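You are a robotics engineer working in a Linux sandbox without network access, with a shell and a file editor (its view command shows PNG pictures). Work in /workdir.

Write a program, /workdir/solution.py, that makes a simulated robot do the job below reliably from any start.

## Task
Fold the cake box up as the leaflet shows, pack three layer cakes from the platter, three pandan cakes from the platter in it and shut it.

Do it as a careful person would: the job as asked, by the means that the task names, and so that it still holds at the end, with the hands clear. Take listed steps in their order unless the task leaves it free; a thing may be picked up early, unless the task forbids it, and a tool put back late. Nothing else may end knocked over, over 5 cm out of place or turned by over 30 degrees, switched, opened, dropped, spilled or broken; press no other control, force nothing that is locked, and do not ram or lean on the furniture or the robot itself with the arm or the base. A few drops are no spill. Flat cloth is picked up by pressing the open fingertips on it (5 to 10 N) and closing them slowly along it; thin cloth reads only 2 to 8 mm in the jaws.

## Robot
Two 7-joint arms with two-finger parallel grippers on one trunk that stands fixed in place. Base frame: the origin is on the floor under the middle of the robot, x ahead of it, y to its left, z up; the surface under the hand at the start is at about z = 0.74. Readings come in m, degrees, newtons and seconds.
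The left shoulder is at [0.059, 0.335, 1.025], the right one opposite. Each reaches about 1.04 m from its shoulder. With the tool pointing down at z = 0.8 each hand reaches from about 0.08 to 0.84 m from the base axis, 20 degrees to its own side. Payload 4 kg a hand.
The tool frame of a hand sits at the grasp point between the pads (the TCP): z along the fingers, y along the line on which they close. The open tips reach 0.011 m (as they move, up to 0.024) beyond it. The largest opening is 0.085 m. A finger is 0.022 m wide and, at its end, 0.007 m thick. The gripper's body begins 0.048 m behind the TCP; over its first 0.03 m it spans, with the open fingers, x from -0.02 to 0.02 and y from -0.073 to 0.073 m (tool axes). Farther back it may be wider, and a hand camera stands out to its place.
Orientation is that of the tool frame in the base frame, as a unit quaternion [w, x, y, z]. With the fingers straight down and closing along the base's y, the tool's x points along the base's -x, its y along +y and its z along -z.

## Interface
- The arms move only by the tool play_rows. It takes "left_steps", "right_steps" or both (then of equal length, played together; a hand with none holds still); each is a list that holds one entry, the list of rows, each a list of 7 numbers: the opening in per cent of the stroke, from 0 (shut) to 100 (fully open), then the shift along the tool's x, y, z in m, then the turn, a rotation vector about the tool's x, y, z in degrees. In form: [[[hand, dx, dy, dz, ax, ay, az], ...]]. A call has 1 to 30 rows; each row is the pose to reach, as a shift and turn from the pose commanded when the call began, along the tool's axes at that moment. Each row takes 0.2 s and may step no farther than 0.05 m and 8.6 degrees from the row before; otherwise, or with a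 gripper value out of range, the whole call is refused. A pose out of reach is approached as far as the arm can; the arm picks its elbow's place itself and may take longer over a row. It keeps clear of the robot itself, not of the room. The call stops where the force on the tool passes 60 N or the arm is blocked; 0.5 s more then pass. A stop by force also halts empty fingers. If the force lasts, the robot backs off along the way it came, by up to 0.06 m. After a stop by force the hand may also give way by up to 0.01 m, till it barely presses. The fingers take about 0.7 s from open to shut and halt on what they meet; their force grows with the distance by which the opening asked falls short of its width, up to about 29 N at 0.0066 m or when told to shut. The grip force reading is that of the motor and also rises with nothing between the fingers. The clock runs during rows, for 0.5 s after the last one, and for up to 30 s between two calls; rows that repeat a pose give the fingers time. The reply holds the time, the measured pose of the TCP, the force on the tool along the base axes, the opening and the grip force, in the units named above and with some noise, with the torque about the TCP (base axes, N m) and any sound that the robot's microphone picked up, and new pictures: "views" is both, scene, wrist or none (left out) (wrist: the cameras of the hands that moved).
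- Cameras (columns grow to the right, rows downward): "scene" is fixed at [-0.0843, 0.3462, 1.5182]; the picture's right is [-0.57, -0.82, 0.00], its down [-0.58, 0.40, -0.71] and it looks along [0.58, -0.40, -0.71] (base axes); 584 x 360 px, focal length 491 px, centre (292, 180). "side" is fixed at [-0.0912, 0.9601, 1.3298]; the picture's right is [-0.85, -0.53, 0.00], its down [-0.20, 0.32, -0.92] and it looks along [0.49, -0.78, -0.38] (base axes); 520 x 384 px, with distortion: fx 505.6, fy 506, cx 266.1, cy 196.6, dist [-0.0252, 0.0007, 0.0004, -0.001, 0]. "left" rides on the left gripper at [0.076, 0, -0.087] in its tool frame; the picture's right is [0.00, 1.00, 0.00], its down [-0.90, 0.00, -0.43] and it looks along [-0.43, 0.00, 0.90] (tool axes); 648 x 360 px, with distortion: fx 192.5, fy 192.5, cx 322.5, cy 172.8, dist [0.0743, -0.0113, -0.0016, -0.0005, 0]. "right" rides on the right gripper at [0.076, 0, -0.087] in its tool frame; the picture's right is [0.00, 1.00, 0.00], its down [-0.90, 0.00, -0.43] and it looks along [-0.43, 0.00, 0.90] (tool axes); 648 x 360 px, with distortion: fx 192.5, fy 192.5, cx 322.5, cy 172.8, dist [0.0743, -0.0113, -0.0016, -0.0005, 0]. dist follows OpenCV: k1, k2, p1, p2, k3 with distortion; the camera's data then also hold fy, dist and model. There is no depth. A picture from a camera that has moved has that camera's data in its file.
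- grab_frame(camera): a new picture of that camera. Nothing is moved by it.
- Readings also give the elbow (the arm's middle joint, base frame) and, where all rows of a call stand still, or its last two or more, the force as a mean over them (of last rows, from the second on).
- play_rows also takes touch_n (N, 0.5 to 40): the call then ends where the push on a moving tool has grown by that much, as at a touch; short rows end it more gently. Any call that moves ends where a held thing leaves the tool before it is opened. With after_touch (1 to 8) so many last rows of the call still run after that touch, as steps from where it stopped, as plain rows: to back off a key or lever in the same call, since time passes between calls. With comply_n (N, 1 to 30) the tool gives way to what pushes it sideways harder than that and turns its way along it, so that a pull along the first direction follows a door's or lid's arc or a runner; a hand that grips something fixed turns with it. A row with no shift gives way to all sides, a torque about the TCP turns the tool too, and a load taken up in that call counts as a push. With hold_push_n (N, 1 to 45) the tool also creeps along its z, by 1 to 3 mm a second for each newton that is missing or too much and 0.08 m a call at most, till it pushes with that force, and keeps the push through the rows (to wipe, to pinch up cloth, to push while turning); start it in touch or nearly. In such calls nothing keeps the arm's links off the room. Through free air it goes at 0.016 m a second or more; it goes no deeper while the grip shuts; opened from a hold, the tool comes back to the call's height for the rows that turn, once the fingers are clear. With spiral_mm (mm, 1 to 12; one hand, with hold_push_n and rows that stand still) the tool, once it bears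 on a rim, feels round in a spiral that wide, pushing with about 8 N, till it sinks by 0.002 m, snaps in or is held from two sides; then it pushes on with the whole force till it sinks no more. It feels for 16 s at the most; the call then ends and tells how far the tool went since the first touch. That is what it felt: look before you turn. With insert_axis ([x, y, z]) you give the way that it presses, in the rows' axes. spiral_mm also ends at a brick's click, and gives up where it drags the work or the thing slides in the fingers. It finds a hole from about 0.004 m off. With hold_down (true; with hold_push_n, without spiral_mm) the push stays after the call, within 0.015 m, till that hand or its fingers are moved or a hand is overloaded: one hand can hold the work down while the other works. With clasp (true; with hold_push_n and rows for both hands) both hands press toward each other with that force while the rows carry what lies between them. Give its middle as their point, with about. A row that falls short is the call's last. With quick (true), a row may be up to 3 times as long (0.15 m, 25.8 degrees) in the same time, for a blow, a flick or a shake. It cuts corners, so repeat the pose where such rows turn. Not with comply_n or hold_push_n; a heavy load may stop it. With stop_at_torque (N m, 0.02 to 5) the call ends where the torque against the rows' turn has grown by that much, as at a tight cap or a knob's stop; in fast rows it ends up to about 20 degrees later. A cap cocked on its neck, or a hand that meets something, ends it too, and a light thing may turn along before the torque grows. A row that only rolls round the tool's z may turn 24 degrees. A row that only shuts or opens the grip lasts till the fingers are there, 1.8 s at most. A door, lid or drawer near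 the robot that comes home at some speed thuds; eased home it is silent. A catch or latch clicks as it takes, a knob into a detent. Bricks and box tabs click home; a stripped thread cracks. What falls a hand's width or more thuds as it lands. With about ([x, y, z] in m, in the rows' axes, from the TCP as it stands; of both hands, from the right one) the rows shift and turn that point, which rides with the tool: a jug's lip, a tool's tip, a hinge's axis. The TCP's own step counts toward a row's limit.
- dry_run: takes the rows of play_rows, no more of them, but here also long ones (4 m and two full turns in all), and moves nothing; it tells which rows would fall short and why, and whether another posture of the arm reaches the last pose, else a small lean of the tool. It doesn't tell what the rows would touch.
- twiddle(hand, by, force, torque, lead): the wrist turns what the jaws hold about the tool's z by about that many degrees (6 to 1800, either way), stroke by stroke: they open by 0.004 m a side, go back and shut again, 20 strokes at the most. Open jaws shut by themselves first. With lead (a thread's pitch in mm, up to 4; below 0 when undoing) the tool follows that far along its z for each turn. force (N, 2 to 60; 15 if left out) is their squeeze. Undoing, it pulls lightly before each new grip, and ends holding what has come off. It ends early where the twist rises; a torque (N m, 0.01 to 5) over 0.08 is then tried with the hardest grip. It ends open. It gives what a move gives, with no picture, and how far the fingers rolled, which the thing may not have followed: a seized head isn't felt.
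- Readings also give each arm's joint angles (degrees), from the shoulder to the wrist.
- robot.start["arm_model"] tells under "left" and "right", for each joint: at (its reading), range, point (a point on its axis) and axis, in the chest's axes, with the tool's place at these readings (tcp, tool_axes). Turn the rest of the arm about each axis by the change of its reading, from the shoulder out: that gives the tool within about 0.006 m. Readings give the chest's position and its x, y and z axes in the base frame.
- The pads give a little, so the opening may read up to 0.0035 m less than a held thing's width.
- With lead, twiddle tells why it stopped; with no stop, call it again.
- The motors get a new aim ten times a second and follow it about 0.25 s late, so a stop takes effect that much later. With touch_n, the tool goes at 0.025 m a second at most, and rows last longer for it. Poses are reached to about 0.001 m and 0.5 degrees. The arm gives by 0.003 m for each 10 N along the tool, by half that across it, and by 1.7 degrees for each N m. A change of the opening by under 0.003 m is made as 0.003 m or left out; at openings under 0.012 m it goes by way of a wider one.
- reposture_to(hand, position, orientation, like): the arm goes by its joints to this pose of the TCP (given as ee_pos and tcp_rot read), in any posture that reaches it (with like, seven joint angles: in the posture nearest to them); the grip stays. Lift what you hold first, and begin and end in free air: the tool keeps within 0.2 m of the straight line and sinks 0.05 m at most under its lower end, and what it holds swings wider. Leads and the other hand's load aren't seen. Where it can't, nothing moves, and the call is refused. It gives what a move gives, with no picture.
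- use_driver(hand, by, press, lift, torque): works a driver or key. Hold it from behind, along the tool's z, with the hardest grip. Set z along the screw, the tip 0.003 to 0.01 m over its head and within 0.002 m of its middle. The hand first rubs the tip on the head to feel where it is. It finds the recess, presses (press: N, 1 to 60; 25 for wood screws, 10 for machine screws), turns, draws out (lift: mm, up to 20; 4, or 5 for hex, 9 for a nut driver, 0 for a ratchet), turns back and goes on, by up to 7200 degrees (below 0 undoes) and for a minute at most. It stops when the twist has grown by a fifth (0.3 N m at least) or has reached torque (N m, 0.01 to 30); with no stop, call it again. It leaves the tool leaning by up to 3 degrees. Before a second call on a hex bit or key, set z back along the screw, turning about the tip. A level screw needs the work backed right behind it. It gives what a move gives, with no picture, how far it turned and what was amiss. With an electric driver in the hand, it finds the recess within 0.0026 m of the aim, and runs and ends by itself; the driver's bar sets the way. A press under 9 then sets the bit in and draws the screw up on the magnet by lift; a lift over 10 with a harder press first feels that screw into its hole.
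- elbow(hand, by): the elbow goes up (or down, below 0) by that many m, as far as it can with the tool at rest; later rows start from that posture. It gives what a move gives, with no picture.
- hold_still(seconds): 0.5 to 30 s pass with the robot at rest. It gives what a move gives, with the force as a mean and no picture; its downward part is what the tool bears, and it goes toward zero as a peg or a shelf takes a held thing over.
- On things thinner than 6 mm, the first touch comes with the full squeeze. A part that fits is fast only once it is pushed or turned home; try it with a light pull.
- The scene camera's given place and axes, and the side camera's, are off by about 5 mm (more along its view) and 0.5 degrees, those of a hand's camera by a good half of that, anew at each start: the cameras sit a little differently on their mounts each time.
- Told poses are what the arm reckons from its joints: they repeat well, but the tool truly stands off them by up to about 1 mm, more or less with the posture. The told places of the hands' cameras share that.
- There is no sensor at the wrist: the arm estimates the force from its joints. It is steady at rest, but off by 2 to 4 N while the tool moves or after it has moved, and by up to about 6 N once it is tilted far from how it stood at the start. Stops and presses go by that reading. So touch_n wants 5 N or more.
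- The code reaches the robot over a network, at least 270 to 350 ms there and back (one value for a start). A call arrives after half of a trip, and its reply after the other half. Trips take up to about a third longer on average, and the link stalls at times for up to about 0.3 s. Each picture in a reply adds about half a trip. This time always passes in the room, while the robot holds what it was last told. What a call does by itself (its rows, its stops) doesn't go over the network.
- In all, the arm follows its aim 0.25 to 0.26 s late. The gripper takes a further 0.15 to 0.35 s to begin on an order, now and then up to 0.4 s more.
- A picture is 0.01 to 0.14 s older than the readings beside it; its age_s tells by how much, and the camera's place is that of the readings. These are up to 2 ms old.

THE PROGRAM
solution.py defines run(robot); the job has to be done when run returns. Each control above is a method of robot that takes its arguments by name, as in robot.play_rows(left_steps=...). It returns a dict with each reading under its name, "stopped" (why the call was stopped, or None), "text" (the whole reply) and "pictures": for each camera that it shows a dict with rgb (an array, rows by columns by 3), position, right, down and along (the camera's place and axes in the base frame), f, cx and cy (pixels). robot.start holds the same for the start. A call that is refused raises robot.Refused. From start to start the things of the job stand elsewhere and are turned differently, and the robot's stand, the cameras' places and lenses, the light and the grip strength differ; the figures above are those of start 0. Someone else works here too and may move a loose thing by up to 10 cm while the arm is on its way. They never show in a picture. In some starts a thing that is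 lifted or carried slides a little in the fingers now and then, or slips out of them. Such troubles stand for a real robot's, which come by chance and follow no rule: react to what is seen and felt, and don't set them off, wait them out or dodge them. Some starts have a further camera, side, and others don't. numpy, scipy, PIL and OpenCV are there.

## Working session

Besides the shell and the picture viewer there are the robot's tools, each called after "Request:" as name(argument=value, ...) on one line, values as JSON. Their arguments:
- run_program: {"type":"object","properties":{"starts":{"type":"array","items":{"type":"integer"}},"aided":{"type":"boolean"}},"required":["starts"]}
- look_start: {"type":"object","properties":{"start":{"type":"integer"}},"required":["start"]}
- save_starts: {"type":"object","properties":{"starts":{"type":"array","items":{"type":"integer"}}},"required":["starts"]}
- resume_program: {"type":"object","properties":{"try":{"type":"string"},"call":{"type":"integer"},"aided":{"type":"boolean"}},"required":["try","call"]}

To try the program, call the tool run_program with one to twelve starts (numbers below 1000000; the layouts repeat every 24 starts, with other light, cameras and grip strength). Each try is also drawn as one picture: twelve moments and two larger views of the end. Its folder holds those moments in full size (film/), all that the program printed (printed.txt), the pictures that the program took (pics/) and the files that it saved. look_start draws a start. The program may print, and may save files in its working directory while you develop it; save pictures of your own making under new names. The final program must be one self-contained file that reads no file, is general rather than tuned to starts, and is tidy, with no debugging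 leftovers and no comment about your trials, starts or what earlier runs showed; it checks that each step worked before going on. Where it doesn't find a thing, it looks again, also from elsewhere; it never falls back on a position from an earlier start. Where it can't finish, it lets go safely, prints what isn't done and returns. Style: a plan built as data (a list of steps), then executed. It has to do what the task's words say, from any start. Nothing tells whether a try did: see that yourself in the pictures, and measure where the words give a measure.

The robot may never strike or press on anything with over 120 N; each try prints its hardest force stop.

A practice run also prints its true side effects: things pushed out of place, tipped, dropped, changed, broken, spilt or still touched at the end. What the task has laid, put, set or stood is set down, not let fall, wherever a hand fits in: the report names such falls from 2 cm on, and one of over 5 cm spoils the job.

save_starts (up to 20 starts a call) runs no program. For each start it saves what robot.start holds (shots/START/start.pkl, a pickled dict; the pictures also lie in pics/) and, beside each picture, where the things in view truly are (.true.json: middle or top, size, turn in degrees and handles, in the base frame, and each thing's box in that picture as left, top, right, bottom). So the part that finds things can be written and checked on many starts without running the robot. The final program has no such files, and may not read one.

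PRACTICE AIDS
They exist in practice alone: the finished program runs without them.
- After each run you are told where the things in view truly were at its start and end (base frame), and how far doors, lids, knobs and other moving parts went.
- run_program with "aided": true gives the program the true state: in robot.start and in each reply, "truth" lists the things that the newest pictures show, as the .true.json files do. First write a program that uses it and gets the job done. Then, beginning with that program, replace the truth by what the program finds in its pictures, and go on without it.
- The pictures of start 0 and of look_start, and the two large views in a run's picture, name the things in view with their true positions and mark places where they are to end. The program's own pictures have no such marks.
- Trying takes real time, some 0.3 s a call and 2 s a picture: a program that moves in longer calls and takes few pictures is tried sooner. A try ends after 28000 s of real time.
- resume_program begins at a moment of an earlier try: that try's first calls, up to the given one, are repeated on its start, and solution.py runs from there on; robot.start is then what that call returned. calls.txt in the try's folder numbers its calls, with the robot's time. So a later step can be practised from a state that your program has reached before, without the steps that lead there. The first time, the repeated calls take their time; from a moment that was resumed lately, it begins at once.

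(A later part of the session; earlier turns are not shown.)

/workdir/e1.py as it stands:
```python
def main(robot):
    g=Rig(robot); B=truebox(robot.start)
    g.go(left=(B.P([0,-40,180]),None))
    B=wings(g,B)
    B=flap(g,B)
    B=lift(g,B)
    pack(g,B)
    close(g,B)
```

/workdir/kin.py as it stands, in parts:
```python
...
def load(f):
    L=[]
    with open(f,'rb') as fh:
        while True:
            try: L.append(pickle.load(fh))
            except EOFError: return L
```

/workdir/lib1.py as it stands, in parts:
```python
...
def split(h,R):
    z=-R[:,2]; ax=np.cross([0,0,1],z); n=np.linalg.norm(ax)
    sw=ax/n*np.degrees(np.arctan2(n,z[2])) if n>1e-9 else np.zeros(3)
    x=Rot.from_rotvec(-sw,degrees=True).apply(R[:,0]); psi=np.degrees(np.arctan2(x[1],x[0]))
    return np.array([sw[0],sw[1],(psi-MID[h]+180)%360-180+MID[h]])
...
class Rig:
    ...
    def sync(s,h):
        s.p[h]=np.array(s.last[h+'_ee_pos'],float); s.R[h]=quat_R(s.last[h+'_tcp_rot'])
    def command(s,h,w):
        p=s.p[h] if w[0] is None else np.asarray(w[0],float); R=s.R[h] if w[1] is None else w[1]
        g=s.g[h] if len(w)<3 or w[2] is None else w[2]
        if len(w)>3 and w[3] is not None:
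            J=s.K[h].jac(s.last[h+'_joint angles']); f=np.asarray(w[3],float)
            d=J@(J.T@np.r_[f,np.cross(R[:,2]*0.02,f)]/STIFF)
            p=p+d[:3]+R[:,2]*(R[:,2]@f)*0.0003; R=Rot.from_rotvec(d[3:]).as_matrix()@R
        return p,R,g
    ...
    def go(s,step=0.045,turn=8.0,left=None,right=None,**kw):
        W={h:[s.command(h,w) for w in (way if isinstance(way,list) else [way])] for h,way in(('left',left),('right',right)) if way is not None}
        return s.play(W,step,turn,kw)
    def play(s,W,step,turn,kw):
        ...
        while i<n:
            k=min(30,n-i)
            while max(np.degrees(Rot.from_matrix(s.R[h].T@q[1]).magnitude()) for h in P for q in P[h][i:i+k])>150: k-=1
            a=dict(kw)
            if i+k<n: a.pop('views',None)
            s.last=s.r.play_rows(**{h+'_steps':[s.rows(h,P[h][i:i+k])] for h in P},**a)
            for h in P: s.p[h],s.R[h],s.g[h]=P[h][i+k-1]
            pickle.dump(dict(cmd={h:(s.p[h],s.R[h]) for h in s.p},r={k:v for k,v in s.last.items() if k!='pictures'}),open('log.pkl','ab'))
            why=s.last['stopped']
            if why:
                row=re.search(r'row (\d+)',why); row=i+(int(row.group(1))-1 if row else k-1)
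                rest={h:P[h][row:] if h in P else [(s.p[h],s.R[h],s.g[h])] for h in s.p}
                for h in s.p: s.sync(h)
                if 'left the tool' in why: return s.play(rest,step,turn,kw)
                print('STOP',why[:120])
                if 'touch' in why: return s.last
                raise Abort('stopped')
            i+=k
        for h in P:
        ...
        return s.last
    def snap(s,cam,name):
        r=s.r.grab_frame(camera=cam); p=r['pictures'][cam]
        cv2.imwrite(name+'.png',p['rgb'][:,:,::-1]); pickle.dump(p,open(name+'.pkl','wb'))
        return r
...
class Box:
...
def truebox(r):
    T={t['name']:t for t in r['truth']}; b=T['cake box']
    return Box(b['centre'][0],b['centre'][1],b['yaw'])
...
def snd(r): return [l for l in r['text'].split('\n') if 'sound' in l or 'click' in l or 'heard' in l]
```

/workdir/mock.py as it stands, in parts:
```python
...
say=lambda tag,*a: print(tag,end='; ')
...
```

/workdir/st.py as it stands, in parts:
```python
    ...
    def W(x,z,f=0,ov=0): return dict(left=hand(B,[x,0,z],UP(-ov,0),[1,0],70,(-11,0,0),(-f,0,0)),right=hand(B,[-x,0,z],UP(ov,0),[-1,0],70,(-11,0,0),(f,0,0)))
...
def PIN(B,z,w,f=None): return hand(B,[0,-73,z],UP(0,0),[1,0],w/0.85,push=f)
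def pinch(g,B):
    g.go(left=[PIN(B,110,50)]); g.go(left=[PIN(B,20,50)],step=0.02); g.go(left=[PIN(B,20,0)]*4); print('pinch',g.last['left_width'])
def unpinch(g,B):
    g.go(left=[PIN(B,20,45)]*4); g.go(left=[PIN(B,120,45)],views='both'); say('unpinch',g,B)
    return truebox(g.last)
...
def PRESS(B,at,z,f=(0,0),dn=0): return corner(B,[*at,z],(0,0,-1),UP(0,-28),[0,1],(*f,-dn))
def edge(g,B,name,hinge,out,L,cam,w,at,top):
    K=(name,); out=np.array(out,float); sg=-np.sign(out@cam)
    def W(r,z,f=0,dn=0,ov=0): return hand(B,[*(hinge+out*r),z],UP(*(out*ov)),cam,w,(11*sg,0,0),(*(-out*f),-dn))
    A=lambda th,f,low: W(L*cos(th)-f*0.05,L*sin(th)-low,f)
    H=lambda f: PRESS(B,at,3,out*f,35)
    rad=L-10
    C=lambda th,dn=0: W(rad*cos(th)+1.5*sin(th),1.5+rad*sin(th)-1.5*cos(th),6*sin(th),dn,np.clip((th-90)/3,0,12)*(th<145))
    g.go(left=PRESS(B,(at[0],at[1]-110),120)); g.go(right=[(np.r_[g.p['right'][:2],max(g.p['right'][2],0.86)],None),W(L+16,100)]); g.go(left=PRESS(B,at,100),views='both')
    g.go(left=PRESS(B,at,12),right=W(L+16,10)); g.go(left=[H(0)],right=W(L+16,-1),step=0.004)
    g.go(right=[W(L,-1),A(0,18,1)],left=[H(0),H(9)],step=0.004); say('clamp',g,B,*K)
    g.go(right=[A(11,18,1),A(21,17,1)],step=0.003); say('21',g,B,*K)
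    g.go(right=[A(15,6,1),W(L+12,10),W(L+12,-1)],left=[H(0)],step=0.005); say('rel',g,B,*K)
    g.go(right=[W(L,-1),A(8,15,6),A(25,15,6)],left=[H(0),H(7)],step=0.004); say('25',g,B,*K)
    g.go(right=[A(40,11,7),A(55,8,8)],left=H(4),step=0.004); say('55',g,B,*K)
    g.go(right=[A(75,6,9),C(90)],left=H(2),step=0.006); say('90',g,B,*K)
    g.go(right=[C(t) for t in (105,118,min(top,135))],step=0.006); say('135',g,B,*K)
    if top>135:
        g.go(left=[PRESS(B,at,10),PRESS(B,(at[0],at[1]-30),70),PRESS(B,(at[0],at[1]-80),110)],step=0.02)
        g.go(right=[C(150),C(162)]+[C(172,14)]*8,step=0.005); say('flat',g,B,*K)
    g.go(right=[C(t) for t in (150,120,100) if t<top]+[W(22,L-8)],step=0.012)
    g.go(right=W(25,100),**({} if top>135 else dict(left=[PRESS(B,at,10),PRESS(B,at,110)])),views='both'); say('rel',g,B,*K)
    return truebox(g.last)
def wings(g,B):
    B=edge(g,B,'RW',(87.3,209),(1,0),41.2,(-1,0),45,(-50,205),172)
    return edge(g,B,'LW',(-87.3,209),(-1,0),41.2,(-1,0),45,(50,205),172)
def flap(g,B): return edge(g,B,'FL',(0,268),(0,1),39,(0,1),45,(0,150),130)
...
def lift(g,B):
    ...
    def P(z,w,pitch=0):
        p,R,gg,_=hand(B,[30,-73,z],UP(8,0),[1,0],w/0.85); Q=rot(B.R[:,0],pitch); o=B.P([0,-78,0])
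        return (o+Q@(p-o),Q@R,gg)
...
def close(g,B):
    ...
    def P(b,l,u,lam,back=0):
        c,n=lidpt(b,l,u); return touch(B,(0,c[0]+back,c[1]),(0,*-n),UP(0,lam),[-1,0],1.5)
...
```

View /workdir/v/a.png

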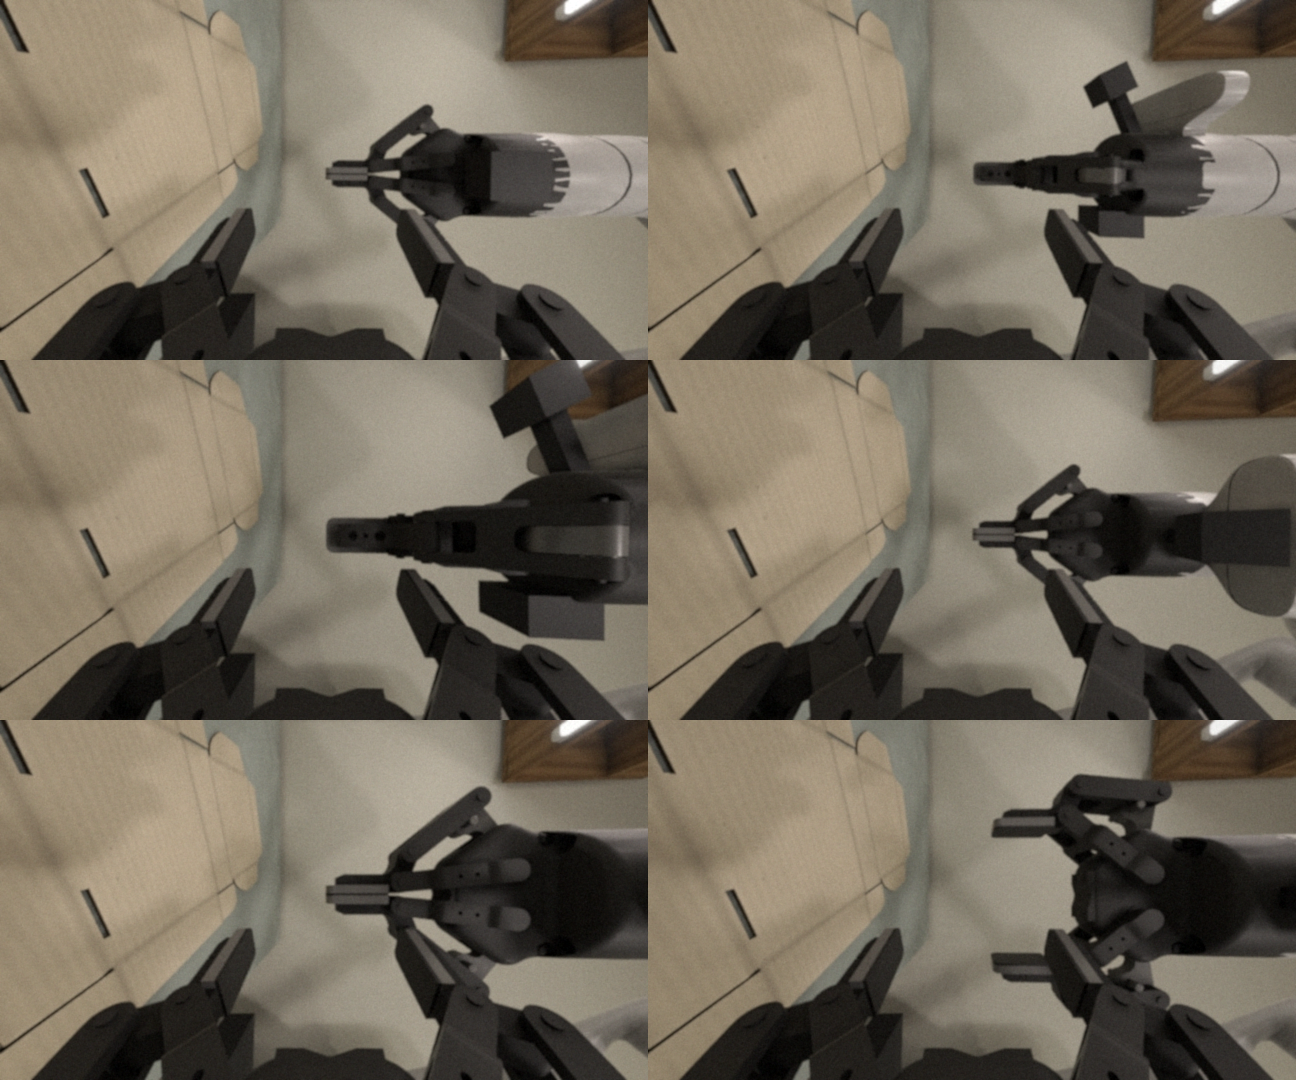

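```bash
cd /workdir; python3 - <<'E'
s=open('lib1.py').read()
s=s.replace("""            p=p+d[:3]+R[:,2]*(R[:,2]@f)*0.0003; R=Rot.from_rotvec(d[3:]).as_matrix()@R""",
"""            d[:3]+=R[:,2]*(R[:,2]@f)*0.0003; d*=min(1,0.028/max(np.linalg.norm(d[:3]),1e-9))
            p=p+d[:3]; R=Rot.from_rotvec(d[3:]).as_matrix()@R""")
open('lib1.py','w').write(s)
E
cat lib1.py st.py e1.py > solution.py; python3 mock.py 039 7 | tail -20; cat runs/044_start0/calls.txt | tail -12
```

```text
gap 2 row 3/14
clamp; 21; rel; 25; 55; 90; 135; flat; rel; clamp; 21; rel; 25; 55; 90; 135; flat; rel; clamp; 21; rel; 25; 55; 90; 135; rel; pinch 0.0452
pitch; under; b42; b68; b90; back; free; {'layer cake': 3, 'pandan cake': 3}
layer cake ask 26 f0 0 got 0.0452 0.1 up 0.0452 0.1 down 0.0452 0.1 []
layer cake ask 26 f0 0 got 0.0452 0.1 up 0.0452 0.1 down 0.0452 0.1 []
layer cake ask 26 f0 0 got 0.0452 0.1 up 0.0452 0.1 down 0.0452 0.1 []
pandan cake ask 36 f0 0 got 0.0452 0.1 up 0.0452 0.1 down 0.0452 0.1 []
pandan cake ask 36 f0 0 got 0.0452 0.1 up 0.0452 0.1 down 0.0452 0.1 []
pandan cake ask 36 f0 0 got 0.0452 0.1 up 0.0452 0.1 down 0.0452 0.1 []
ready; (65, 9); (89, 16); (90, 42); (90, 65); C; touch; e24; e22; e20; e16; e13; e8; e1; free; press; free; end; 
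calls 130 time 269.6000000000001
99 244.2 s play_rows
100 245.8 s play_rows
101 247.7 s play_rows
102 249.3 s play_rows
103 250.7 s play_rows
104 252.3 s play_rows
105 253.5 s play_rows
106 257.3 s play_rows
107 260.9 s play_rows
108 262.4 s play_rows
109 268.1 s play_rows
110 271.8 s play_rows
```

Request:
resume_program(try="039_start0", call=104, aided=true)

```text
start 0: the program ran to its end; ended at 374 s after 48 calls; force stops 0; side effects: pressed on wallx- with the arm or base; picture: runs/045_start0/film.png
truly, at the start (base frame, m): cake box middle [0.507, -0.184, 0.741], turned -159.0 degrees; layer cake middle [0.502, 0.212, 0.755], turned -82.0 degrees; cake box inside top [0.507, -0.185, 0.743], turned -159.0 degrees; layer cake middle [0.363, 0.197, 0.755], turned -80.0 degrees; layer cake middle [0.433, 0.204, 0.755], turned -89.0 degrees; pandan cake middle [0.37, 0.127, 0.755], turned -84.0 degrees; pandan cake middle [0.51, 0.142, 0.755], turned 16.0 degrees; pandan cake middle [0.44, 0.135, 0.755], turned -34.0 degrees; platter middle [0.436, 0.171, 0.746], turned -84.0 degrees; cake box front wall middle [0.47, -0.089, 0.741], turned to -0.0 degrees (shut 90.0, open 0.0); cake box right front ear middle [0.362, -0.13, 0.741], turned to -0.0 degrees (shut 90.0, open 0.0); cake box wall top middle [0.46, -0.064, 0.741], turned to -0.0 degrees (shut 90.0, open 0.0); cake box right side middle [0.399, -0.226, 0.741], turned to 0.0 degrees (shut 90.0, open 0.0); cake box inner wall middle [0.45, -0.038, 0.741], turned to 0.0 degrees (shut 90.0, open 0.0); cake box left front ear middle [0.578, -0.046, 0.741], turned to -0.0 degrees (shut 90.0, open 0.0); cake box back wall middle [0.544, -0.278, 0.741], turned to -0.0 degrees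 (shut 90.0, open 0.0)
truly, at the end (base frame, m): cake box middle [0.455, -0.086, 0.742], turned -173.0 degrees; layer cake middle [0.502, 0.212, 0.755], turned -82.0 degrees; cake box inside top [0.455, -0.087, 0.743], turned -173.0 degrees; layer cake middle [0.363, 0.197, 0.755], turned -80.0 degrees; layer cake middle [0.433, 0.204, 0.755], turned -89.0 degrees; pandan cake middle [0.37, 0.127, 0.755], turned -84.0 degrees; pandan cake middle [0.51, 0.142, 0.755], turned 16.0 degrees; pandan cake middle [0.44, 0.135, 0.755], turned -34.0 degrees; cake box wall top middle [0.445, -0.013, 0.791], turned to 82.4 degrees (shut 90.0, open 0.0); cake box inner wall middle [0.446, -0.017, 0.767], turned to 96.7 degrees (shut 90.0, open 0.0); cake box front wall middle [0.445, -0.009, 0.766], turned to 89.5 degrees (shut 90.0, open 0.0); cake box lid flap middle [0.489, -0.36, 0.76], turned to 67.1 degrees (shut 90.0, open 0.0); cake box right side middle [0.363, -0.097, 0.766], turned to 88.9 degrees (shut 90.0, open 0.0); cake box right back ear middle [0.4, -0.166, 0.767], turned to 91.4 degrees (shut 90.0, open 0.0); cake box left side middle [0.545, -0.074, 0.766], turned to 91.5 degrees (shut 90.0, open 0.0); cake box left lid wing middle [0.564, -0.274, 0.76], turned to 95.5 degrees (shut 90.0, open 0.0)
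truly, parts that move: cake box front wall turns from 90 (shut) to 0 (open) degrees: -0 at the start, -0 to 89.5 on the way, 89.5 at the end; cake box right front ear turns from 90 (shut) to 0 (open) degrees: -0 at the start, -0 to -0 on the way, -0 at the end; cake box wall top turns from 90 (shut) to 0 (open) degrees: -0 at the start, -0 to 82.4 on the way, 82.4 at the end; cake box right side turns from 90 (shut) to 0 (open) degrees: 0 at the start, 0 to 89 on the way, 88.9 at the end; cake box inner wall turns from 90 (shut) to 0 (open) degrees: 0 at the start, 0 to 96.7 on the way, 96.7 at the end; cake box left front ear turns from 90 (shut) to 0 (open) degrees: -0 at the start, -0 to -0 on the way, -0 at the end; cake box back wall turns from 90 (shut) to 0 (open) degrees: -0 at the start, -0.1 to -0 on the way, -0.1 at the end; cake box left side turns from 90 (shut) to 0 (open) degrees: 91.5 at the start, 91.5 to 91.5 on the way, 91.5 at the end
clamp RW=0.3 (-1 0 2 0 t0) l[-6,-3,23] r[14,1,1]
21 RW=20.8 (-2 0 2 0 t0) l[-6,-3,23] r[13,1,0]
rel RW=5.9 (-2 0 2 0 t0) l[-2,-2,24] r[0,1,0]
25 RW=22.6 (-2 0 2 0 t0) l[-5,-3,23] r[12,0,-2]
55 RW=50.9 (-2 0 2 0 t0) l[-5,-2,24] r[9,-1,2]
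90 RW=87.9 (-2 0 2 0 t0) l[-3,-2,24] r[3,0,1]
135 RW=129.9 (-2 0 2 0 t0) l[-3,-2,24] r[2,2,2]
flat RW=67.0 (-19 -6 2 9 t0) l[-2,0,-2] r[0,0,-1]
rel RW=67.0 (-19 -6 2 9 t0) l[-2,1,-2] r[0,1,-2]
clamp LW=0.5 (0 0 2 0 t0) l[5,-4,30] r[-16,,1,,4]
21 LW=17.6 (0 0 2 0 t0) l[6,-4,30] r[-18,,1,-1]
rel LW=3.5 (0 0 2 0 t0) l[-1,-3,28] r[0,0,3]
25 LW=17.4 (1 1 2 0 t0) l[4,-2,29] r[-16,-1,-1]
55 LW=48.6 (1 1 2 0 t0) l[2,-3,28] r[-12,,0,,5]
90 LW=87.3 (1 1 2 0 t0) l[0,-3,28] r[-4,0,0]
135 LW=130.8 (1 1 2 0 t0) l[1,-3,28] r[-2,0,3]
flat LW=172.0 (2 1 2 -1 t0) l[-1,1,-2] r[0,1,14]
rel LW=95.6 (5 -1 2 -2 t0) l[-2,0,-2] r[1,1,-1]
clamp FL=0.2 (0 0 2 0 t0) l[-1,-10,34] r[0,26,0]
21 FL=20.6 (0 0 2 0 t0) l[-1,-10,34] r[1,25,2]
rel FL=5.7 (-1 0 2 0 t0) l[-2,-3,31] r[0,1,1]
25 FL=22.5 (-1 0 2 0 t0) l[-2,-8,32] r[0,22,3]
55 FL=64.5 (-1 0 2 0 t0) l[-2,-7,32] r[0,5,2]
90 FL=94.7 (-1 0 2 0 t0) l[-2,-4,31] r[0,4,-2]
135 FL=132.0 (-1 0 2 0 t0) l[-2,-5,31] r[0,4,1]
rel FL=67.1 (-1 0 2 0 t0) l[-2,0,-3] r[-1,1,-1]
STOP stopped in row 15 (right hand): the arm was blocked (upper arm on something outside); the commanded pose is now the meas
ABORT stopped
```

```bash
cd /workdir; cat kin.py; python3 - <<'E'
import pickle,numpy as np
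np.set_printoptions(precision=3,suppress=True,linewidth=200)
f=open('runs/045_start0/log.pkl','rb'); L=[]
while 1:
    try: L.append(pickle.load(f))
    except EOFError: break
for i,l in enumerate(L):
    r=l['r']; print(i+1,np.array(r['right_ee_pos']),np.array(r['right_joint angles']).round().astype(int),np.array(r['right_elbow']),r['stopped'])
E
```

```text
import numpy as np,pickle
from scipy.spatial.transform import Rotation as Rot
class Kin:
    def __init__(s,start,h):
        m=start['arm_model'][h]; A=np.array(start['chest axes'],float).T; o=np.array(start['chest position'],float)
        s.at=np.array(m['at'],float); s.pt=o+np.array(m['point'])@A.T; s.ax=np.array(m['axis'])@A.T
        s.ax/=np.linalg.norm(s.ax,axis=1)[:,None]
        s.tcp=o+A@np.array(m['tcp']); s.R=Rot.from_matrix(A@np.array(m['tool_axes']).T).as_matrix(); s.range=np.array(m['range'])
    def fk(s,q):
        R=np.eye(3); t=np.zeros(3); P=[];W=[]
        for a,p,d in zip(s.ax,s.pt,np.radians(np.asarray(q)-s.at)):
            P.append(R@p+t); W.append(R@a)
            Q=Rot.from_rotvec(a*d).as_matrix(); t=t+R@(p-Q@p); R=R@Q
        return R@s.tcp+t,R@s.R,np.array(P),np.array(W)
    def jac(s,q):
        p,R,P,W=s.fk(q); return np.vstack([np.cross(W,p-P).T,W.T])
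    def ik(s,p,R,q):
        q=np.array(q,float)
        for _ in range(60):
            p0,R0,P,W=s.fk(q); J=np.vstack([np.cross(W,p0-P).T,0.3*W.T])
            e=np.r_[p-p0,0.3*Rot.from_matrix(R@R0.T).as_rotvec()]
            if np.linalg.norm(e)<1e-4: break
            d=np.degrees(J.T@np.linalg.solve(J@J.T+1e-4*np.eye(6),e)); d*=min(1,15/np.abs(d).max())
            q=np.clip(q+d,s.range[:,0],s.range[:,1])
        return q,np.linalg.norm(e)
def load(f):
    L=[]
    with open(f,'rb') as fh:
        while True:
            try: L.append(pickle.load(fh))
            except EOFError: return L
1 [ 0.541 -0.342  0.938] [ 13  44  30  69 -18  90 -70] [ 0.346 -0.269  1.327] None
2 [ 0.541 -0.342  0.938] [ 13  44  30  69 -18  90 -70] [ 0.346 -0.269  1.327] None
3 [ 0.285 -0.3    0.865] [ 18   8  12 140  -3  32  -4] [ 0.119 -0.317  1.441] None
4 [ 0.285 -0.3    0.865] [ 18   8  12 140  -3  32  -4] [ 0.12  -0.316  1.441] None
5 [ 0.285 -0.3    0.773] [-36  50 -66 145  80  45 -96] [ 0.31  -0.525  1.301] None
6 [ 0.285 -0.3    0.764] [ -40   73  -86  145   83   73 -104] [ 0.361 -0.593  1.157] None
7 [ 0.303 -0.3    0.764] [-41  73 -85 142  83  74 -99] [ 0.355 -0.601  1.154] None
8 [ 0.306 -0.3    0.778] [-42  71 -88 141  79  74 -98] [ 0.348 -0.602  1.166] None
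9 [ 0.288 -0.3    0.764] [ -40   73  -86  145   83   74 -104] [ 0.359 -0.596  1.155] None
10 [ 0.306 -0.3    0.776] [-42  71 -87 141  80  74 -98] [ 0.349 -0.601  1.167] None
11 [ 0.318 -0.3    0.792] [-43  70 -90 138  76  75 -94] [ 0.34  -0.606  1.175] None
12 [ 0.342 -0.3    0.797] [-43  70 -90 134  75  76 -89] [ 0.338 -0.608  1.175] None
13 [ 0.36  -0.3    0.787] [ -41   69  -88  143   91   75 -103] [ 0.346 -0.597  1.18 ] None
14 [ 0.361 -0.3    0.787] [ -41   69  -88  143   92   75 -103] [ 0.347 -0.597  1.179] None
15 [ 0.371 -0.301  0.766] [-42  74 -84 129  80  75 -85] [ 0.353 -0.606  1.149] None
16 [ 0.32  -0.301  0.797] [-43  68 -90 138  75  74 -92] [ 0.335 -0.603  1.189] None
17 [ 0.317 -0.301  0.864] [ -47   61 -101  133   61   78  -86] [ 0.297 -0.608  1.234] None
18 [ 0.317 -0.3    0.864] [ -47   61 -101  133   61   78  -86] [ 0.298 -0.607  1.234] None
19 [ 0.646 -0.268  0.863] [-22  74 -87  68  74  93 -37] [ 0.428 -0.493  1.149] None
20 [ 0.646 -0.268  0.863] [-22  74 -87  68  74  93 -37] [ 0.427 -0.494  1.149] None
21 [ 0.645 -0.268  0.773] [-23  81 -83  72  79  86 -39] [ 0.437 -0.503  1.099] None
22 [ 0.645 -0.268  0.763] [-23  82 -82  72  79  85 -39] [ 0.437 -0.503  1.094] None
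23 [ 0.628 -0.271  0.763] [-25  81 -82  77  80  85 -42] [ 0.432 -0.515  1.095] None
24 [ 0.625 -0.272  0.775] [-25  80 -83  77  79  85 -42] [ 0.429 -0.516  1.104] None
25 [ 0.642 -0.27   0.763] [-24  82 -82  73  80  85 -40] [ 0.436 -0.506  1.093] None
26 [ 0.625 -0.272  0.773] [-25  80 -83  77  79  86 -42] [ 0.43  -0.516  1.101] None
27 [ 0.614 -0.273  0.792] [-26  78 -84  80  77  86 -44] [ 0.423 -0.523  1.116] None
28 [ 0.59  -0.277  0.795] [-29  78 -85  85  77  86 -46] [ 0.415 -0.536  1.12 ] None
29 [ 0.572 -0.28   0.786] [-24  80 -82  74  70  95 -40] [ 0.432 -0.509  1.107] None
30 [ 0.571 -0.28   0.785] [-24  80 -82  74  70  94 -40] [ 0.432 -0.509  1.107] None
31 [ 0.558 -0.283  0.769] [-32  79 -83  93  79  83 -52] [ 0.405 -0.555  1.111] None
32 [ 0.61  -0.274  0.796] [-27  77 -83  80  76  86 -44] [ 0.421 -0.523  1.122] None
33 [ 0.614 -0.273  0.863] [-26  73 -87  76  72  92 -41] [ 0.415 -0.514  1.157] None
34 [ 0.614 -0.273  0.863] [-26  73 -87  76  72  92 -41] [ 0.415 -0.514  1.157] None
35 [ 0.495 -0.418  0.863] [ -53   61  -82  101   62   77 -126] [ 0.269 -0.628  1.235] None
36 [ 0.495 -0.418  0.863] [ -53   61  -82  101   62   78 -126] [ 0.27  -0.628  1.235] None
37 [ 0.496 -0.418  0.774] [ -51   68  -74  105   72   70 -131] [ 0.296 -0.639  1.185] None
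38 [ 0.495 -0.418  0.763] [ -51   69  -73  105   73   69 -132] [ 0.299 -0.639  1.18 ] None
39 [ 0.493 -0.404  0.763] [ -49   69  -73  106   74   69 -134] [ 0.31  -0.63   1.182] None
40 [ 0.492 -0.401  0.778] [ -49   67  -74  106   72   70 -134] [ 0.307 -0.627  1.193] None
41 [ 0.494 -0.414  0.763] [ -50   69  -73  105   73   69 -132] [ 0.302 -0.638  1.18 ] None
42 [ 0.493 -0.401  0.775] [ -49   68  -74  106   72   70 -134] [ 0.308 -0.627  1.191] None
43 [ 0.491 -0.382  0.789] [ -48   67  -75  106   70   71 -135] [ 0.312 -0.62   1.196] None
44 [ 0.488 -0.362  0.792] [ -45   66  -75  107   69   70 -138] [ 0.321 -0.608  1.203] None
45 [ 0.486 -0.348  0.785] [ -52   72  -79  105   65   68 -130] [ 0.299 -0.649  1.16 ] None
46 [ 0.491 -0.384  0.794] [ -48   66  -75  106   70   70 -134] [ 0.308 -0.619  1.204] None
47 [ 0.491 -0.388  0.863] [ -50   60  -82  102   62   77 -130] [ 0.285 -0.615  1.239] None
48 [ 0.524 -0.407  0.862] [ -60   78  -89   83   48   82 -103] [ 0.255 -0.691  1.119] stopped in row 15 (right hand): the arm was blocked (upper arm on something outside); the commanded pose is now the measured one
```

View /workdir/runs/045_start0/film.png

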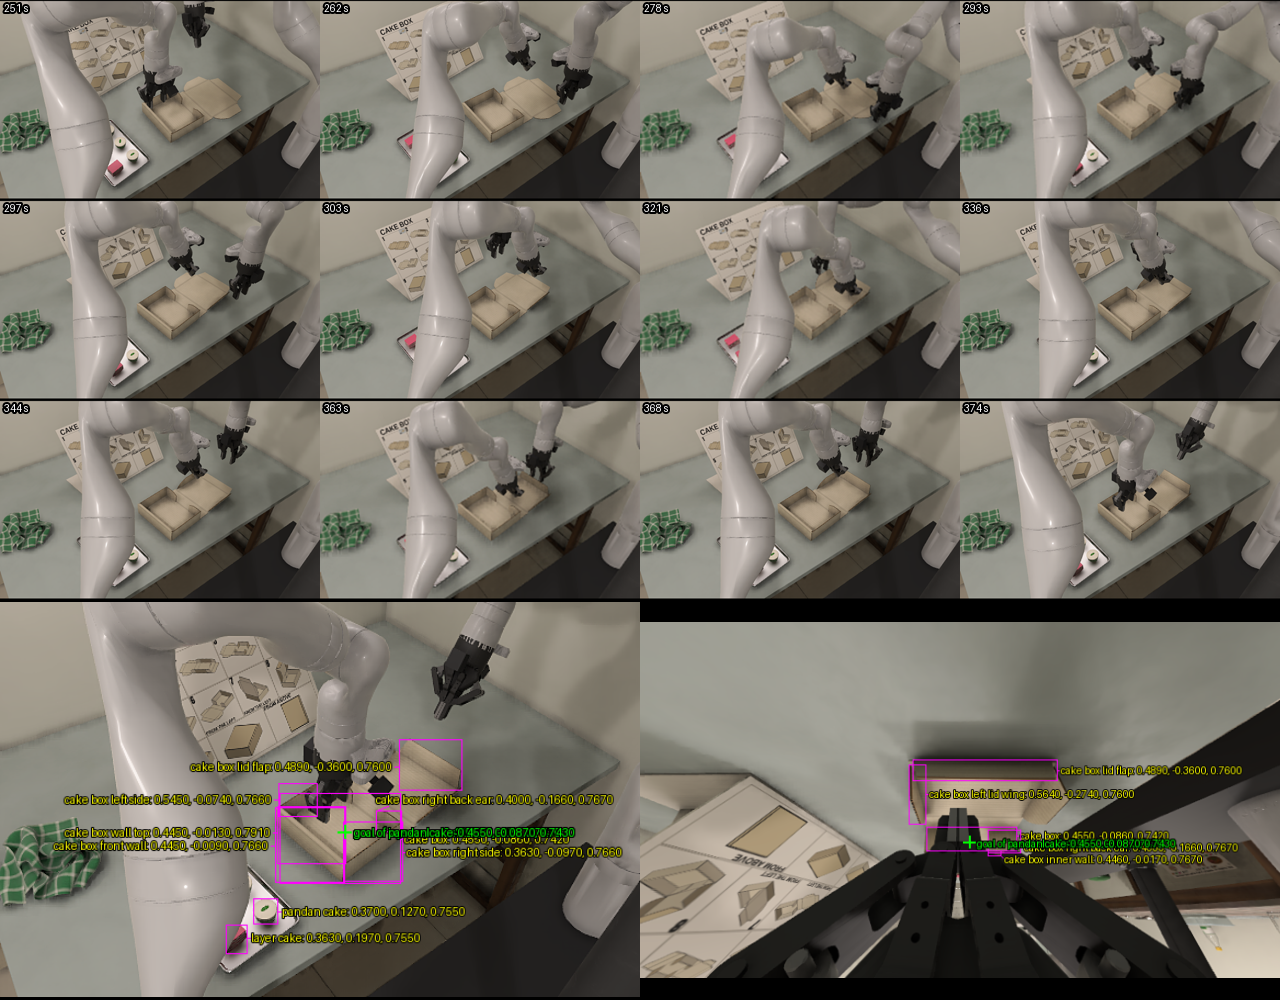

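```bash
cd /workdir; tail -3 runs/045_start0/calls.txt; cat > e1.py <<'E'
def main(robot):
    g=Rig(robot); B=truebox(robot.start)
    for h in('right','left'):
        g.last=robot.elbow(hand=h,by=0.3); print(h,g.last[h+'_elbow'],g.last[h+'_joint angles'],g.last['text'][:150]); g.sync(h)
    B=lift(g,B)
    g.go(right=(B.P([-30,330,260]),None))
    close(g,B)
E
cat lib1.py st.py e1.py > solution.py
```

```text
150 366.1 s play_rows
151 367.9 s play_rows
152 374.3 s play_rows
```

Request:
resume_program(try="045_start0", call=151, aided=true)

```text
start 0: the program ran to its end; ended at 486 s after 37 calls; force stops 0; side effects: none; picture: runs/046_start0/film.png
truly, at the start (base frame, m): cake box middle [0.507, -0.184, 0.741], turned -159.0 degrees; layer cake middle [0.502, 0.212, 0.755], turned -82.0 degrees; cake box inside top [0.507, -0.185, 0.743], turned -159.0 degrees; layer cake middle [0.363, 0.197, 0.755], turned -80.0 degrees; layer cake middle [0.433, 0.204, 0.755], turned -89.0 degrees; pandan cake middle [0.37, 0.127, 0.755], turned -84.0 degrees; pandan cake middle [0.51, 0.142, 0.755], turned 16.0 degrees; pandan cake middle [0.44, 0.135, 0.755], turned -34.0 degrees; platter middle [0.436, 0.171, 0.746], turned -84.0 degrees; cake box front wall middle [0.47, -0.089, 0.741], turned to -0.0 degrees (shut 90.0, open 0.0); cake box right front ear middle [0.362, -0.13, 0.741], turned to -0.0 degrees (shut 90.0, open 0.0); cake box wall top middle [0.46, -0.064, 0.741], turned to -0.0 degrees (shut 90.0, open 0.0); cake box right side middle [0.399, -0.226, 0.741], turned to 0.0 degrees (shut 90.0, open 0.0); cake box inner wall middle [0.45, -0.038, 0.741], turned to 0.0 degrees (shut 90.0, open 0.0); cake box left front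 ear middle [0.578, -0.046, 0.741], turned to -0.0 degrees (shut 90.0, open 0.0); cake box back wall middle [0.544, -0.278, 0.741], turned to -0.0 degrees (shut 90.0, open 0.0)
truly, at the end (base frame, m): cake box middle [0.451, -0.074, 0.741], turned -173.0 degrees; layer cake middle [0.502, 0.212, 0.755], turned -82.0 degrees; cake box inside top [0.451, -0.076, 0.743], turned -173.0 degrees; layer cake middle [0.363, 0.197, 0.755], turned -80.0 degrees; layer cake middle [0.433, 0.204, 0.755], turned -89.0 degrees; pandan cake middle [0.37, 0.127, 0.755], turned -84.0 degrees; pandan cake middle [0.51, 0.142, 0.755], turned 16.0 degrees; pandan cake middle [0.44, 0.135, 0.755], turned -34.0 degrees; cake box lid middle [0.464, -0.183, 0.847], turned to 47.1 degrees (shut 90.0, open 0.0); cake box wall top middle [0.442, -0.001, 0.791], turned to 76.7 degrees (shut 90.0, open 0.0); cake box left lid wing middle [0.547, -0.154, 0.85], turned to 95.4 degrees (shut 90.0, open 0.0); cake box lid flap middle [0.462, -0.162, 0.926], turned to 67.8 degrees (shut 90.0, open 0.0); cake box inner wall middle [0.443, -0.005, 0.768], turned to 102.2 degrees (shut 90.0, open 0.0); cake box back wall middle [0.462, -0.168, 0.759], turned to 44.5 degrees (shut 90.0, open 0.0); cake box front wall middle [0.442, 0.002, 0.766], turned to 89.6 degrees (shut 90.0, open 0.0); cake box left back ear middle [0.523, -0.14, 0.765], turned to 89.1 degrees (shut 90.0, open 0.0)
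truly, parts that move: cake box front wall turns from 90 (shut) to 0 (open) degrees: -0 at the start, -0 to 90.4 on the way, 89.6 at the end; cake box right front ear turns from 90 (shut) to 0 (open) degrees: -0 at the start, -0 to 89.9 on the way, 89.6 at the end; cake box wall top turns from 90 (shut) to 0 (open) degrees: -0 at the start, -0 to 82.4 on the way, 76.7 at the end; cake box right side turns from 90 (shut) to 0 (open) degrees: 0 at the start, 0 to 89 on the way, 88.9 at the end; cake box inner wall turns from 90 (shut) to 0 (open) degrees: 0 at the start, 0 to 102.2 on the way, 102.2 at the end; cake box left front ear turns from 90 (shut) to 0 (open) degrees: -0 at the start, -0 to 89.6 on the way, 89.6 at the end; cake box back wall turns from 90 (shut) to 0 (open) degrees: -0 at the start, -0.1 to 91.1 on the way, 44.5 at the end; cake box left side turns from 90 (shut) to 0 (open) degrees: 91.5 at the start, 91.4 to 91.5 on the way, 91.4 at the end
right [0.2611, -0.418, 1.3841] [-22.2, 31.7, -20.9, 103.5, 14.9, 47.5, -88.9] clock: 371.4
left_ee_pos: [0.4792, -0.2322, 0.8761]
left_tcp_rot: [0.16, 0.727, -0.643, 0.179]
left_wrist_force: [2.2, 1.5, -2.6]
left_ft_torque: [-0.
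left [0.3099, 0.139, 1.304] [38.3, 48.6, -15.2, 72.7, -8.1, 37.3, 42.3] clock: 372.9
left_ee_pos: [0.479, -0.2323, 0.8763]
left_tcp_rot: [0.16, 0.727, -0.643, 0.179]
left_wrist_force: [2.2, 0.1, -2.1]
left_ft_torque: [-0.2
pinch 0.0096
pitch BW=None LID=-0.4 FL=67.1 RW=None LW=None (-0 -1 21 0 t14) l[-1,2,0] r[0,0,1]
under BW=None LID=5.1 FL=67.1 RW=None LW=95.5 (0 1 2 0 t0) l[-2,-2,0] r[-1,0,0]
b42 BW=None LID=12.9 FL=67.0 RW=None LW=95.5 (-1 2 4 0 t1) l[-1,-2,-1] r[0,2,-2]
b68 BW=None LID=11.5 FL=67.0 RW=None LW=95.5 (-1 2 4 0 t1) l[-3,-1,0] r[1,1,0]
b90 BW=None LID=13.2 FL=67.0 RW=None LW=95.5 (0 2 3 0 t1) l[-2,-2,-1] r[0,1,0]
back BW=None LID=1.7 FL=67.0 RW=None LW=95.5 (0 2 2 0 t0) l[-3,-2,-1] r[-1,0,-1]
free BW=None LID=None FL=67.0 RW=None LW=95.5 (0 1 1 0 t0) l[-2,1,0] r[0,0,1]
ready BW=None LID=0.2 FL=67.0 RW=None LW=None (0 0 1 0 t0) l[-1,1,-2] r[-1,0,1]
(65, 9) BW=None LID=3.5 FL=67.0 RW=66.9 LW=95.5 (-1 0 3 0 t1) l[-1,0,-1] r[0,0,-1]
(89, 16) BW=None LID=12.1 FL=67.0 RW=66.9 LW=95.5 (-0 -1 2 0 t0) l[-1,0,-1] r[0,0,2]
(90, 42) BW=90.5 LID=40.0 FL=67.0 RW=66.9 LW=95.5 (0 0 1 0 t0) l[-1,0,-2] r[0,1,0]
(90, 65) BW=91.1 LID=42.9 FL=67.0 RW=61.5 LW=95.5 (-0 -1 1 0 t0) l[-2,0,-1] r[3,16,45]
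C BW=90.6 LID=61.1 FL=67.0 RW=None LW=95.4 (2 -4 1 0 t0) l[-3,-1,-1] r[0,-2,1]
touch BW=90.6 LID=61.2 FL=91.3 RW=None LW=95.4 (3 -3 1 0 t0) l[-3,-4,1] r[0,-1,2]
e24 BW=90.6 LID=63.0 FL=103.6 RW=None LW=95.4 (3 -3 1 0 t0) l[-3,-3,0] r[1,0,2]
e22 BW=90.6 LID=65.0 FL=113.1 RW=None LW=95.4 (3 -3 1 0 t0) l[-1,-2,1] r[-1,0,2]
e20 BW=90.5 LID=67.5 FL=119.6 RW=None LW=95.4 (3 -3 1 0 t0) l[-3,-3,-1] r[0,0,2]
e16 BW=90.5 LID=71.3 FL=117.3 RW=None LW=95.4 (3 -1 1 0 t0) l[-1,-2,0] r[0,0,4]
e13 BW=90.5 LID=73.8 FL=112.8 RW=None LW=95.4 (3 -0 1 0 t0) l[-2,-1,-1] r[0,0,5]
e8 BW=90.4 LID=79.4 FL=96.8 RW=None LW=95.4 (3 -0 1 0 t0) l[-2,1,-2] r[1,-3,6]
e1 BW=90.2 LID=86.0 FL=93.4 RW=None LW=95.4 (3 -0 1 0 t0) l[-3,1,-2] r[1,-2,7]
free BW=None LID=48.0 FL=67.7 RW=13.3 LW=95.4 (2 -13 1 0 t0) l[-2,1,-2] r[1,-1,0]
press BW=None LID=76.9 FL=102.5 RW=None LW=None (3 -11 14 0 t9) l[-3,-1,3] r[1,-1,1]
free BW=None LID=47.1 FL=67.8 RW=13.3 LW=95.4 (2 -13 1 0 t0) l[-2,1,-3] r[1,-1,1]
end BW=44.5 LID=47.1 FL=67.8 RW=None LW=95.4 (2 -13 1 0 t0) l[-3,1,-2] r[0,-1,0]
```

```bash
cd /workdir; python3 - <<'E'
from kin import load
for run in ('046','042','043','038'):
  try: L=load(f'runs/{run}_start0/log.pkl')
  except Exception as e: print(e); continue
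  for i,l in enumerate(L):
    t=l['r']['text']
    for s in t.split('\n'):
        if 'heard' in s or 'sound' in s: print(run,i,s)
print(L[-1]['r']['text'][:1500])
E
python3 - <<'E'
import cv2,numpy as np,glob
F=sorted(glob.glob('/workdir/runs/046_start0/pics/*_side.png')); print(F)
F=sorted(glob.glob('/workdir/runs/046_start0/pics/*_scene.png')); print(F)
E
```

```text
038 41 heard: click, click
clock: 238.2
left_ee_pos: [0.4085, -0.0923, 0.8596]
left_tcp_rot: [0.104, -0.044, 0.994, 0.006]
left_wrist_force: [1.6, 0.2, -1.2]
left_ft_torque: [-0.23, 0.07, 0.01]
left_width: 0.0403
left_gripper_force: 0.0
left_joint angles: [38.3, 43.1, -30.8, 87.4, 39.3, 55.6, 90.6]
left_elbow: [0.288, 0.1579, 1.3339]
right_ee_pos: [0.5203, -0.087, 0.8937]
right_tcp_rot: [0.098, 0.724, -0.672, -0.122]
right_wrist_force: [2.7, -0.2, 0.3]
right_ft_torque: [0.1, 0.36, 0.04]
right_width: 0.0
right_gripper_force: 23.2
right_joint angles: [35.8, 49.5, 27.9, 65.0, -26.2, 87.9, -93.9]
right_elbow: [0.325, -0.1469, 1.2961]
left joints allow a turn about the tool's z of: [100.0, -340.0]
right joints allow a turn about the tool's z of: [10.0, -320.0]
chest position: [0.0, 0.0001, 1.0248]
chest axes: [[1.0, 0.0, -0.0001], [0.0, 1.0, 0.0], [0.0001, 0.0, 1.0]]
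[]
['/workdir/runs/046_start0/pics/193_scene.png', '/workdir/runs/046_start0/pics/199_scene.png', '/workdir/runs/046_start0/pics/202_scene.png', '/workdir/runs/046_start0/pics/203_scene.png', '/workdir/runs/046_start0/pics/204_scene.png', '/workdir/runs/046_start0/pics/205_scene.png', '/workdir/runs/046_start0/pics/207_scene.png', '/workdir/runs/046_start0/pics/210_scene.png', '/workdir/runs/046_start0/pics/211_scene.png', '/workdir/runs/046_start0/pics/212_scene.png', '/workdir/runs/046_start0/pics/213_scene.png', '/workdir/runs/046_start0/pics/214_scene.png', '/workdir/runs/046_start0/pics/216_scene.png', '/workdir/runs/046_start0/pics/218_scene.png', '/workdir/runs/046_start0/pics/219_scene.png', '/workdir/runs/046_start0/pics/220_scene.png', '/workdir/runs/046_start0/pics/221_scene.png', '/workdir/runs/046_start0/pics/222_scene.png', '/workdir/runs/046_start0/pics/223_scene.png', '/workdir/runs/046_start0/pics/224_scene.png', '/workdir/runs/046_start0/pics/225_scene.png', '/workdir/runs/046_start0/pics/227_scene.png', '/workdir/runs/046_start0/pics/228_scene.png', '/workdir/runs/046_start0/pics/231_scene.png']
```

View /workdir/runs/046_start0/film.png

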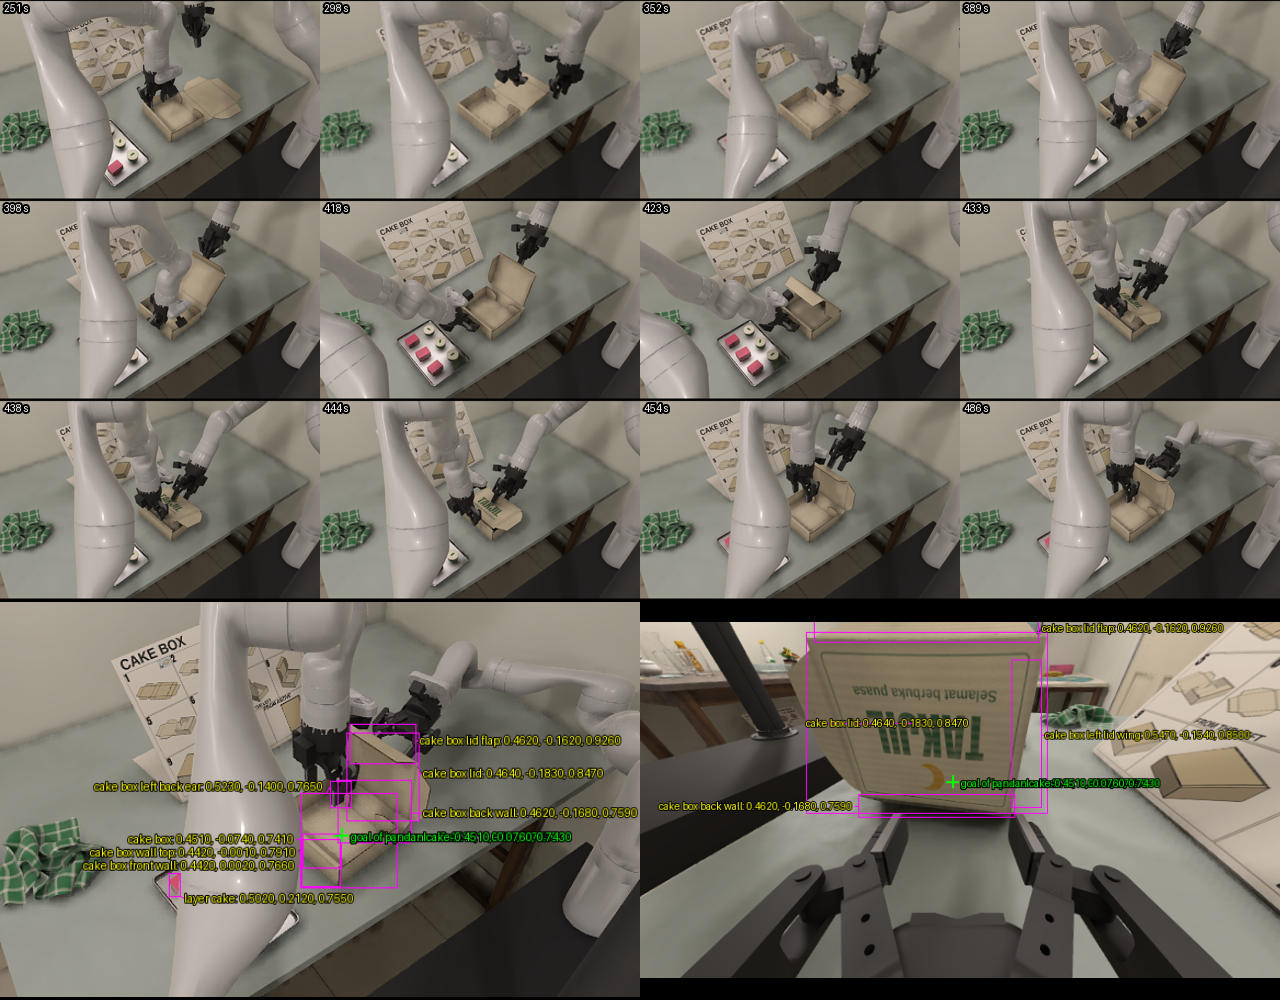

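```bash
cd /workdir; python3 - <<'E'
s=open('lib1.py').read()
s=s.replace("""            why=s.last['stopped']
""","""            why=s.last['stopped']
            if snd(s.last): print('   ',snd(s.last))
""")
s=s.replace("""    def snap(s,cam,name):""","""    def elbows(s,*H):
        for h in H: s.last=s.r.elbow(hand=h,by=0.3); s.sync(h)
    def snap(s,cam,name):""")
open('lib1.py','w').write(s)
s=open('st.py').read()
s=s.replace("""        g.go(left=[PRESS(B,at,10),PRESS(B,(at[0],at[1]-30),70),PRESS(B,(at[0],at[1]-80),110)],step=0.02)
        g.go(right=[C(150),C(162)]+[C(172,14)]*8,step=0.005); say('flat',g,B,*K)""","""        g.go(right=[C(150),C(162)]+[C(172,14)]*4,left=H(0),step=0.005); say('flat',g,B,*K)""")
s=s.replace("""    g.go(right=W(25,100),**({} if top>135 else dict(left=[PRESS(B,at,10),PRESS(B,at,110)])),views='both'); say('rel',g,B,*K)""","""    g.go(right=W(25,100),left=[PRESS(B,at,10),PRESS(B,at,110)],views='both'); say('rel',g,B,*K); g.elbows('right')""")
s=s.replace("(-50,205),172","(-70,205),172")
open('st.py','w').write(s)
E
cat > e1.py <<'E'
def main(robot):
    g=Rig(robot); B=truebox(robot.start)
    pinch(g,B); T=Box(0.475,-0.092,180); g.go(left=PIN(T,20,0),step=0.015); B=unpinch(g,T)
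    g.go(left=(B.P([0,-40,180]),None))
    B=wings(g,B)
    B=flap(g,B)
    B=lift(g,B)
    g.go(right=(B.P([-30,330,260]),None))
    close(g,B)
E
cat lib1.py st.py e1.py > solution.py; cat mock.py; python3 mock.py 039 7 | tail
```

```text
import sys,pickle,numpy as np
exec(open('/workdir/solution.py').read())
from kin import load
class M:
    def __init__(s,st): s.start=st; s.st=dict(st); s.n=0; s.t=0
    def play_rows(s,**k):
        s.n+=1
        for h in('left','right'):
            if h+'_steps' in k:
                rows=np.array(k[h+'_steps'][0]); assert len(rows)<=30
                d=np.diff(np.vstack([np.zeros(7),rows]),axis=0); assert np.linalg.norm(d[:,1:4],axis=1).max()<=0.0501
                Q=Rot.from_rotvec(np.vstack([np.zeros(3),rows[:,4:]]),degrees=True); assert np.degrees((Q[:-1].inv()*Q[1:]).magnitude()).max()<=8.6
                r=rows[-1]; R=quat_R(s.st[h+'_tcp_rot'])
                s.st[h+'_ee_pos']=np.array(s.st[h+'_ee_pos'])+R@r[1:4]; s.st[h+'_tcp_rot']=R_quat(R@Rot.from_rotvec(r[4:],degrees=True).as_matrix()); n=len(rows)
        s.t+=n*0.2+0.8; s.st['stopped']=None; return dict(s.st)
    def grab_frame(s,camera): return dict(pictures={camera:dict(rgb=np.zeros((2,2,3),np.uint8))})
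    def __getattr__(s,n): return lambda **k: dict(s.st)
st=load(f'/workdir/runs/{sys.argv[1]}_start0/log.pkl')[int(sys.argv[2])-1]['r']
import os; os.chdir('/tmp')
say=lambda tag,*a: print(tag,end='; ')
m=M(st); run(m); print('\ncalls',m.n,'time',m.t)
pinch 0.0452
unpinch; gap 3 row 3/14
clamp; 21; rel; 25; 55; 90; 135; flat; rel; clamp; 21; rel; 25; 55; 90; 135; flat; rel; clamp; 21; rel; 25; 55; 90; 135; rel; pinch 0.0452
pitch; under; b42; b68; b90; back; free; ready; (65, 9); (89, 16); (90, 42); (90, 65); C; touch; e24; e22; e20; e16; e13; e8; e1; free; press; free; end; 
calls 85 time 176.79999999999993
```

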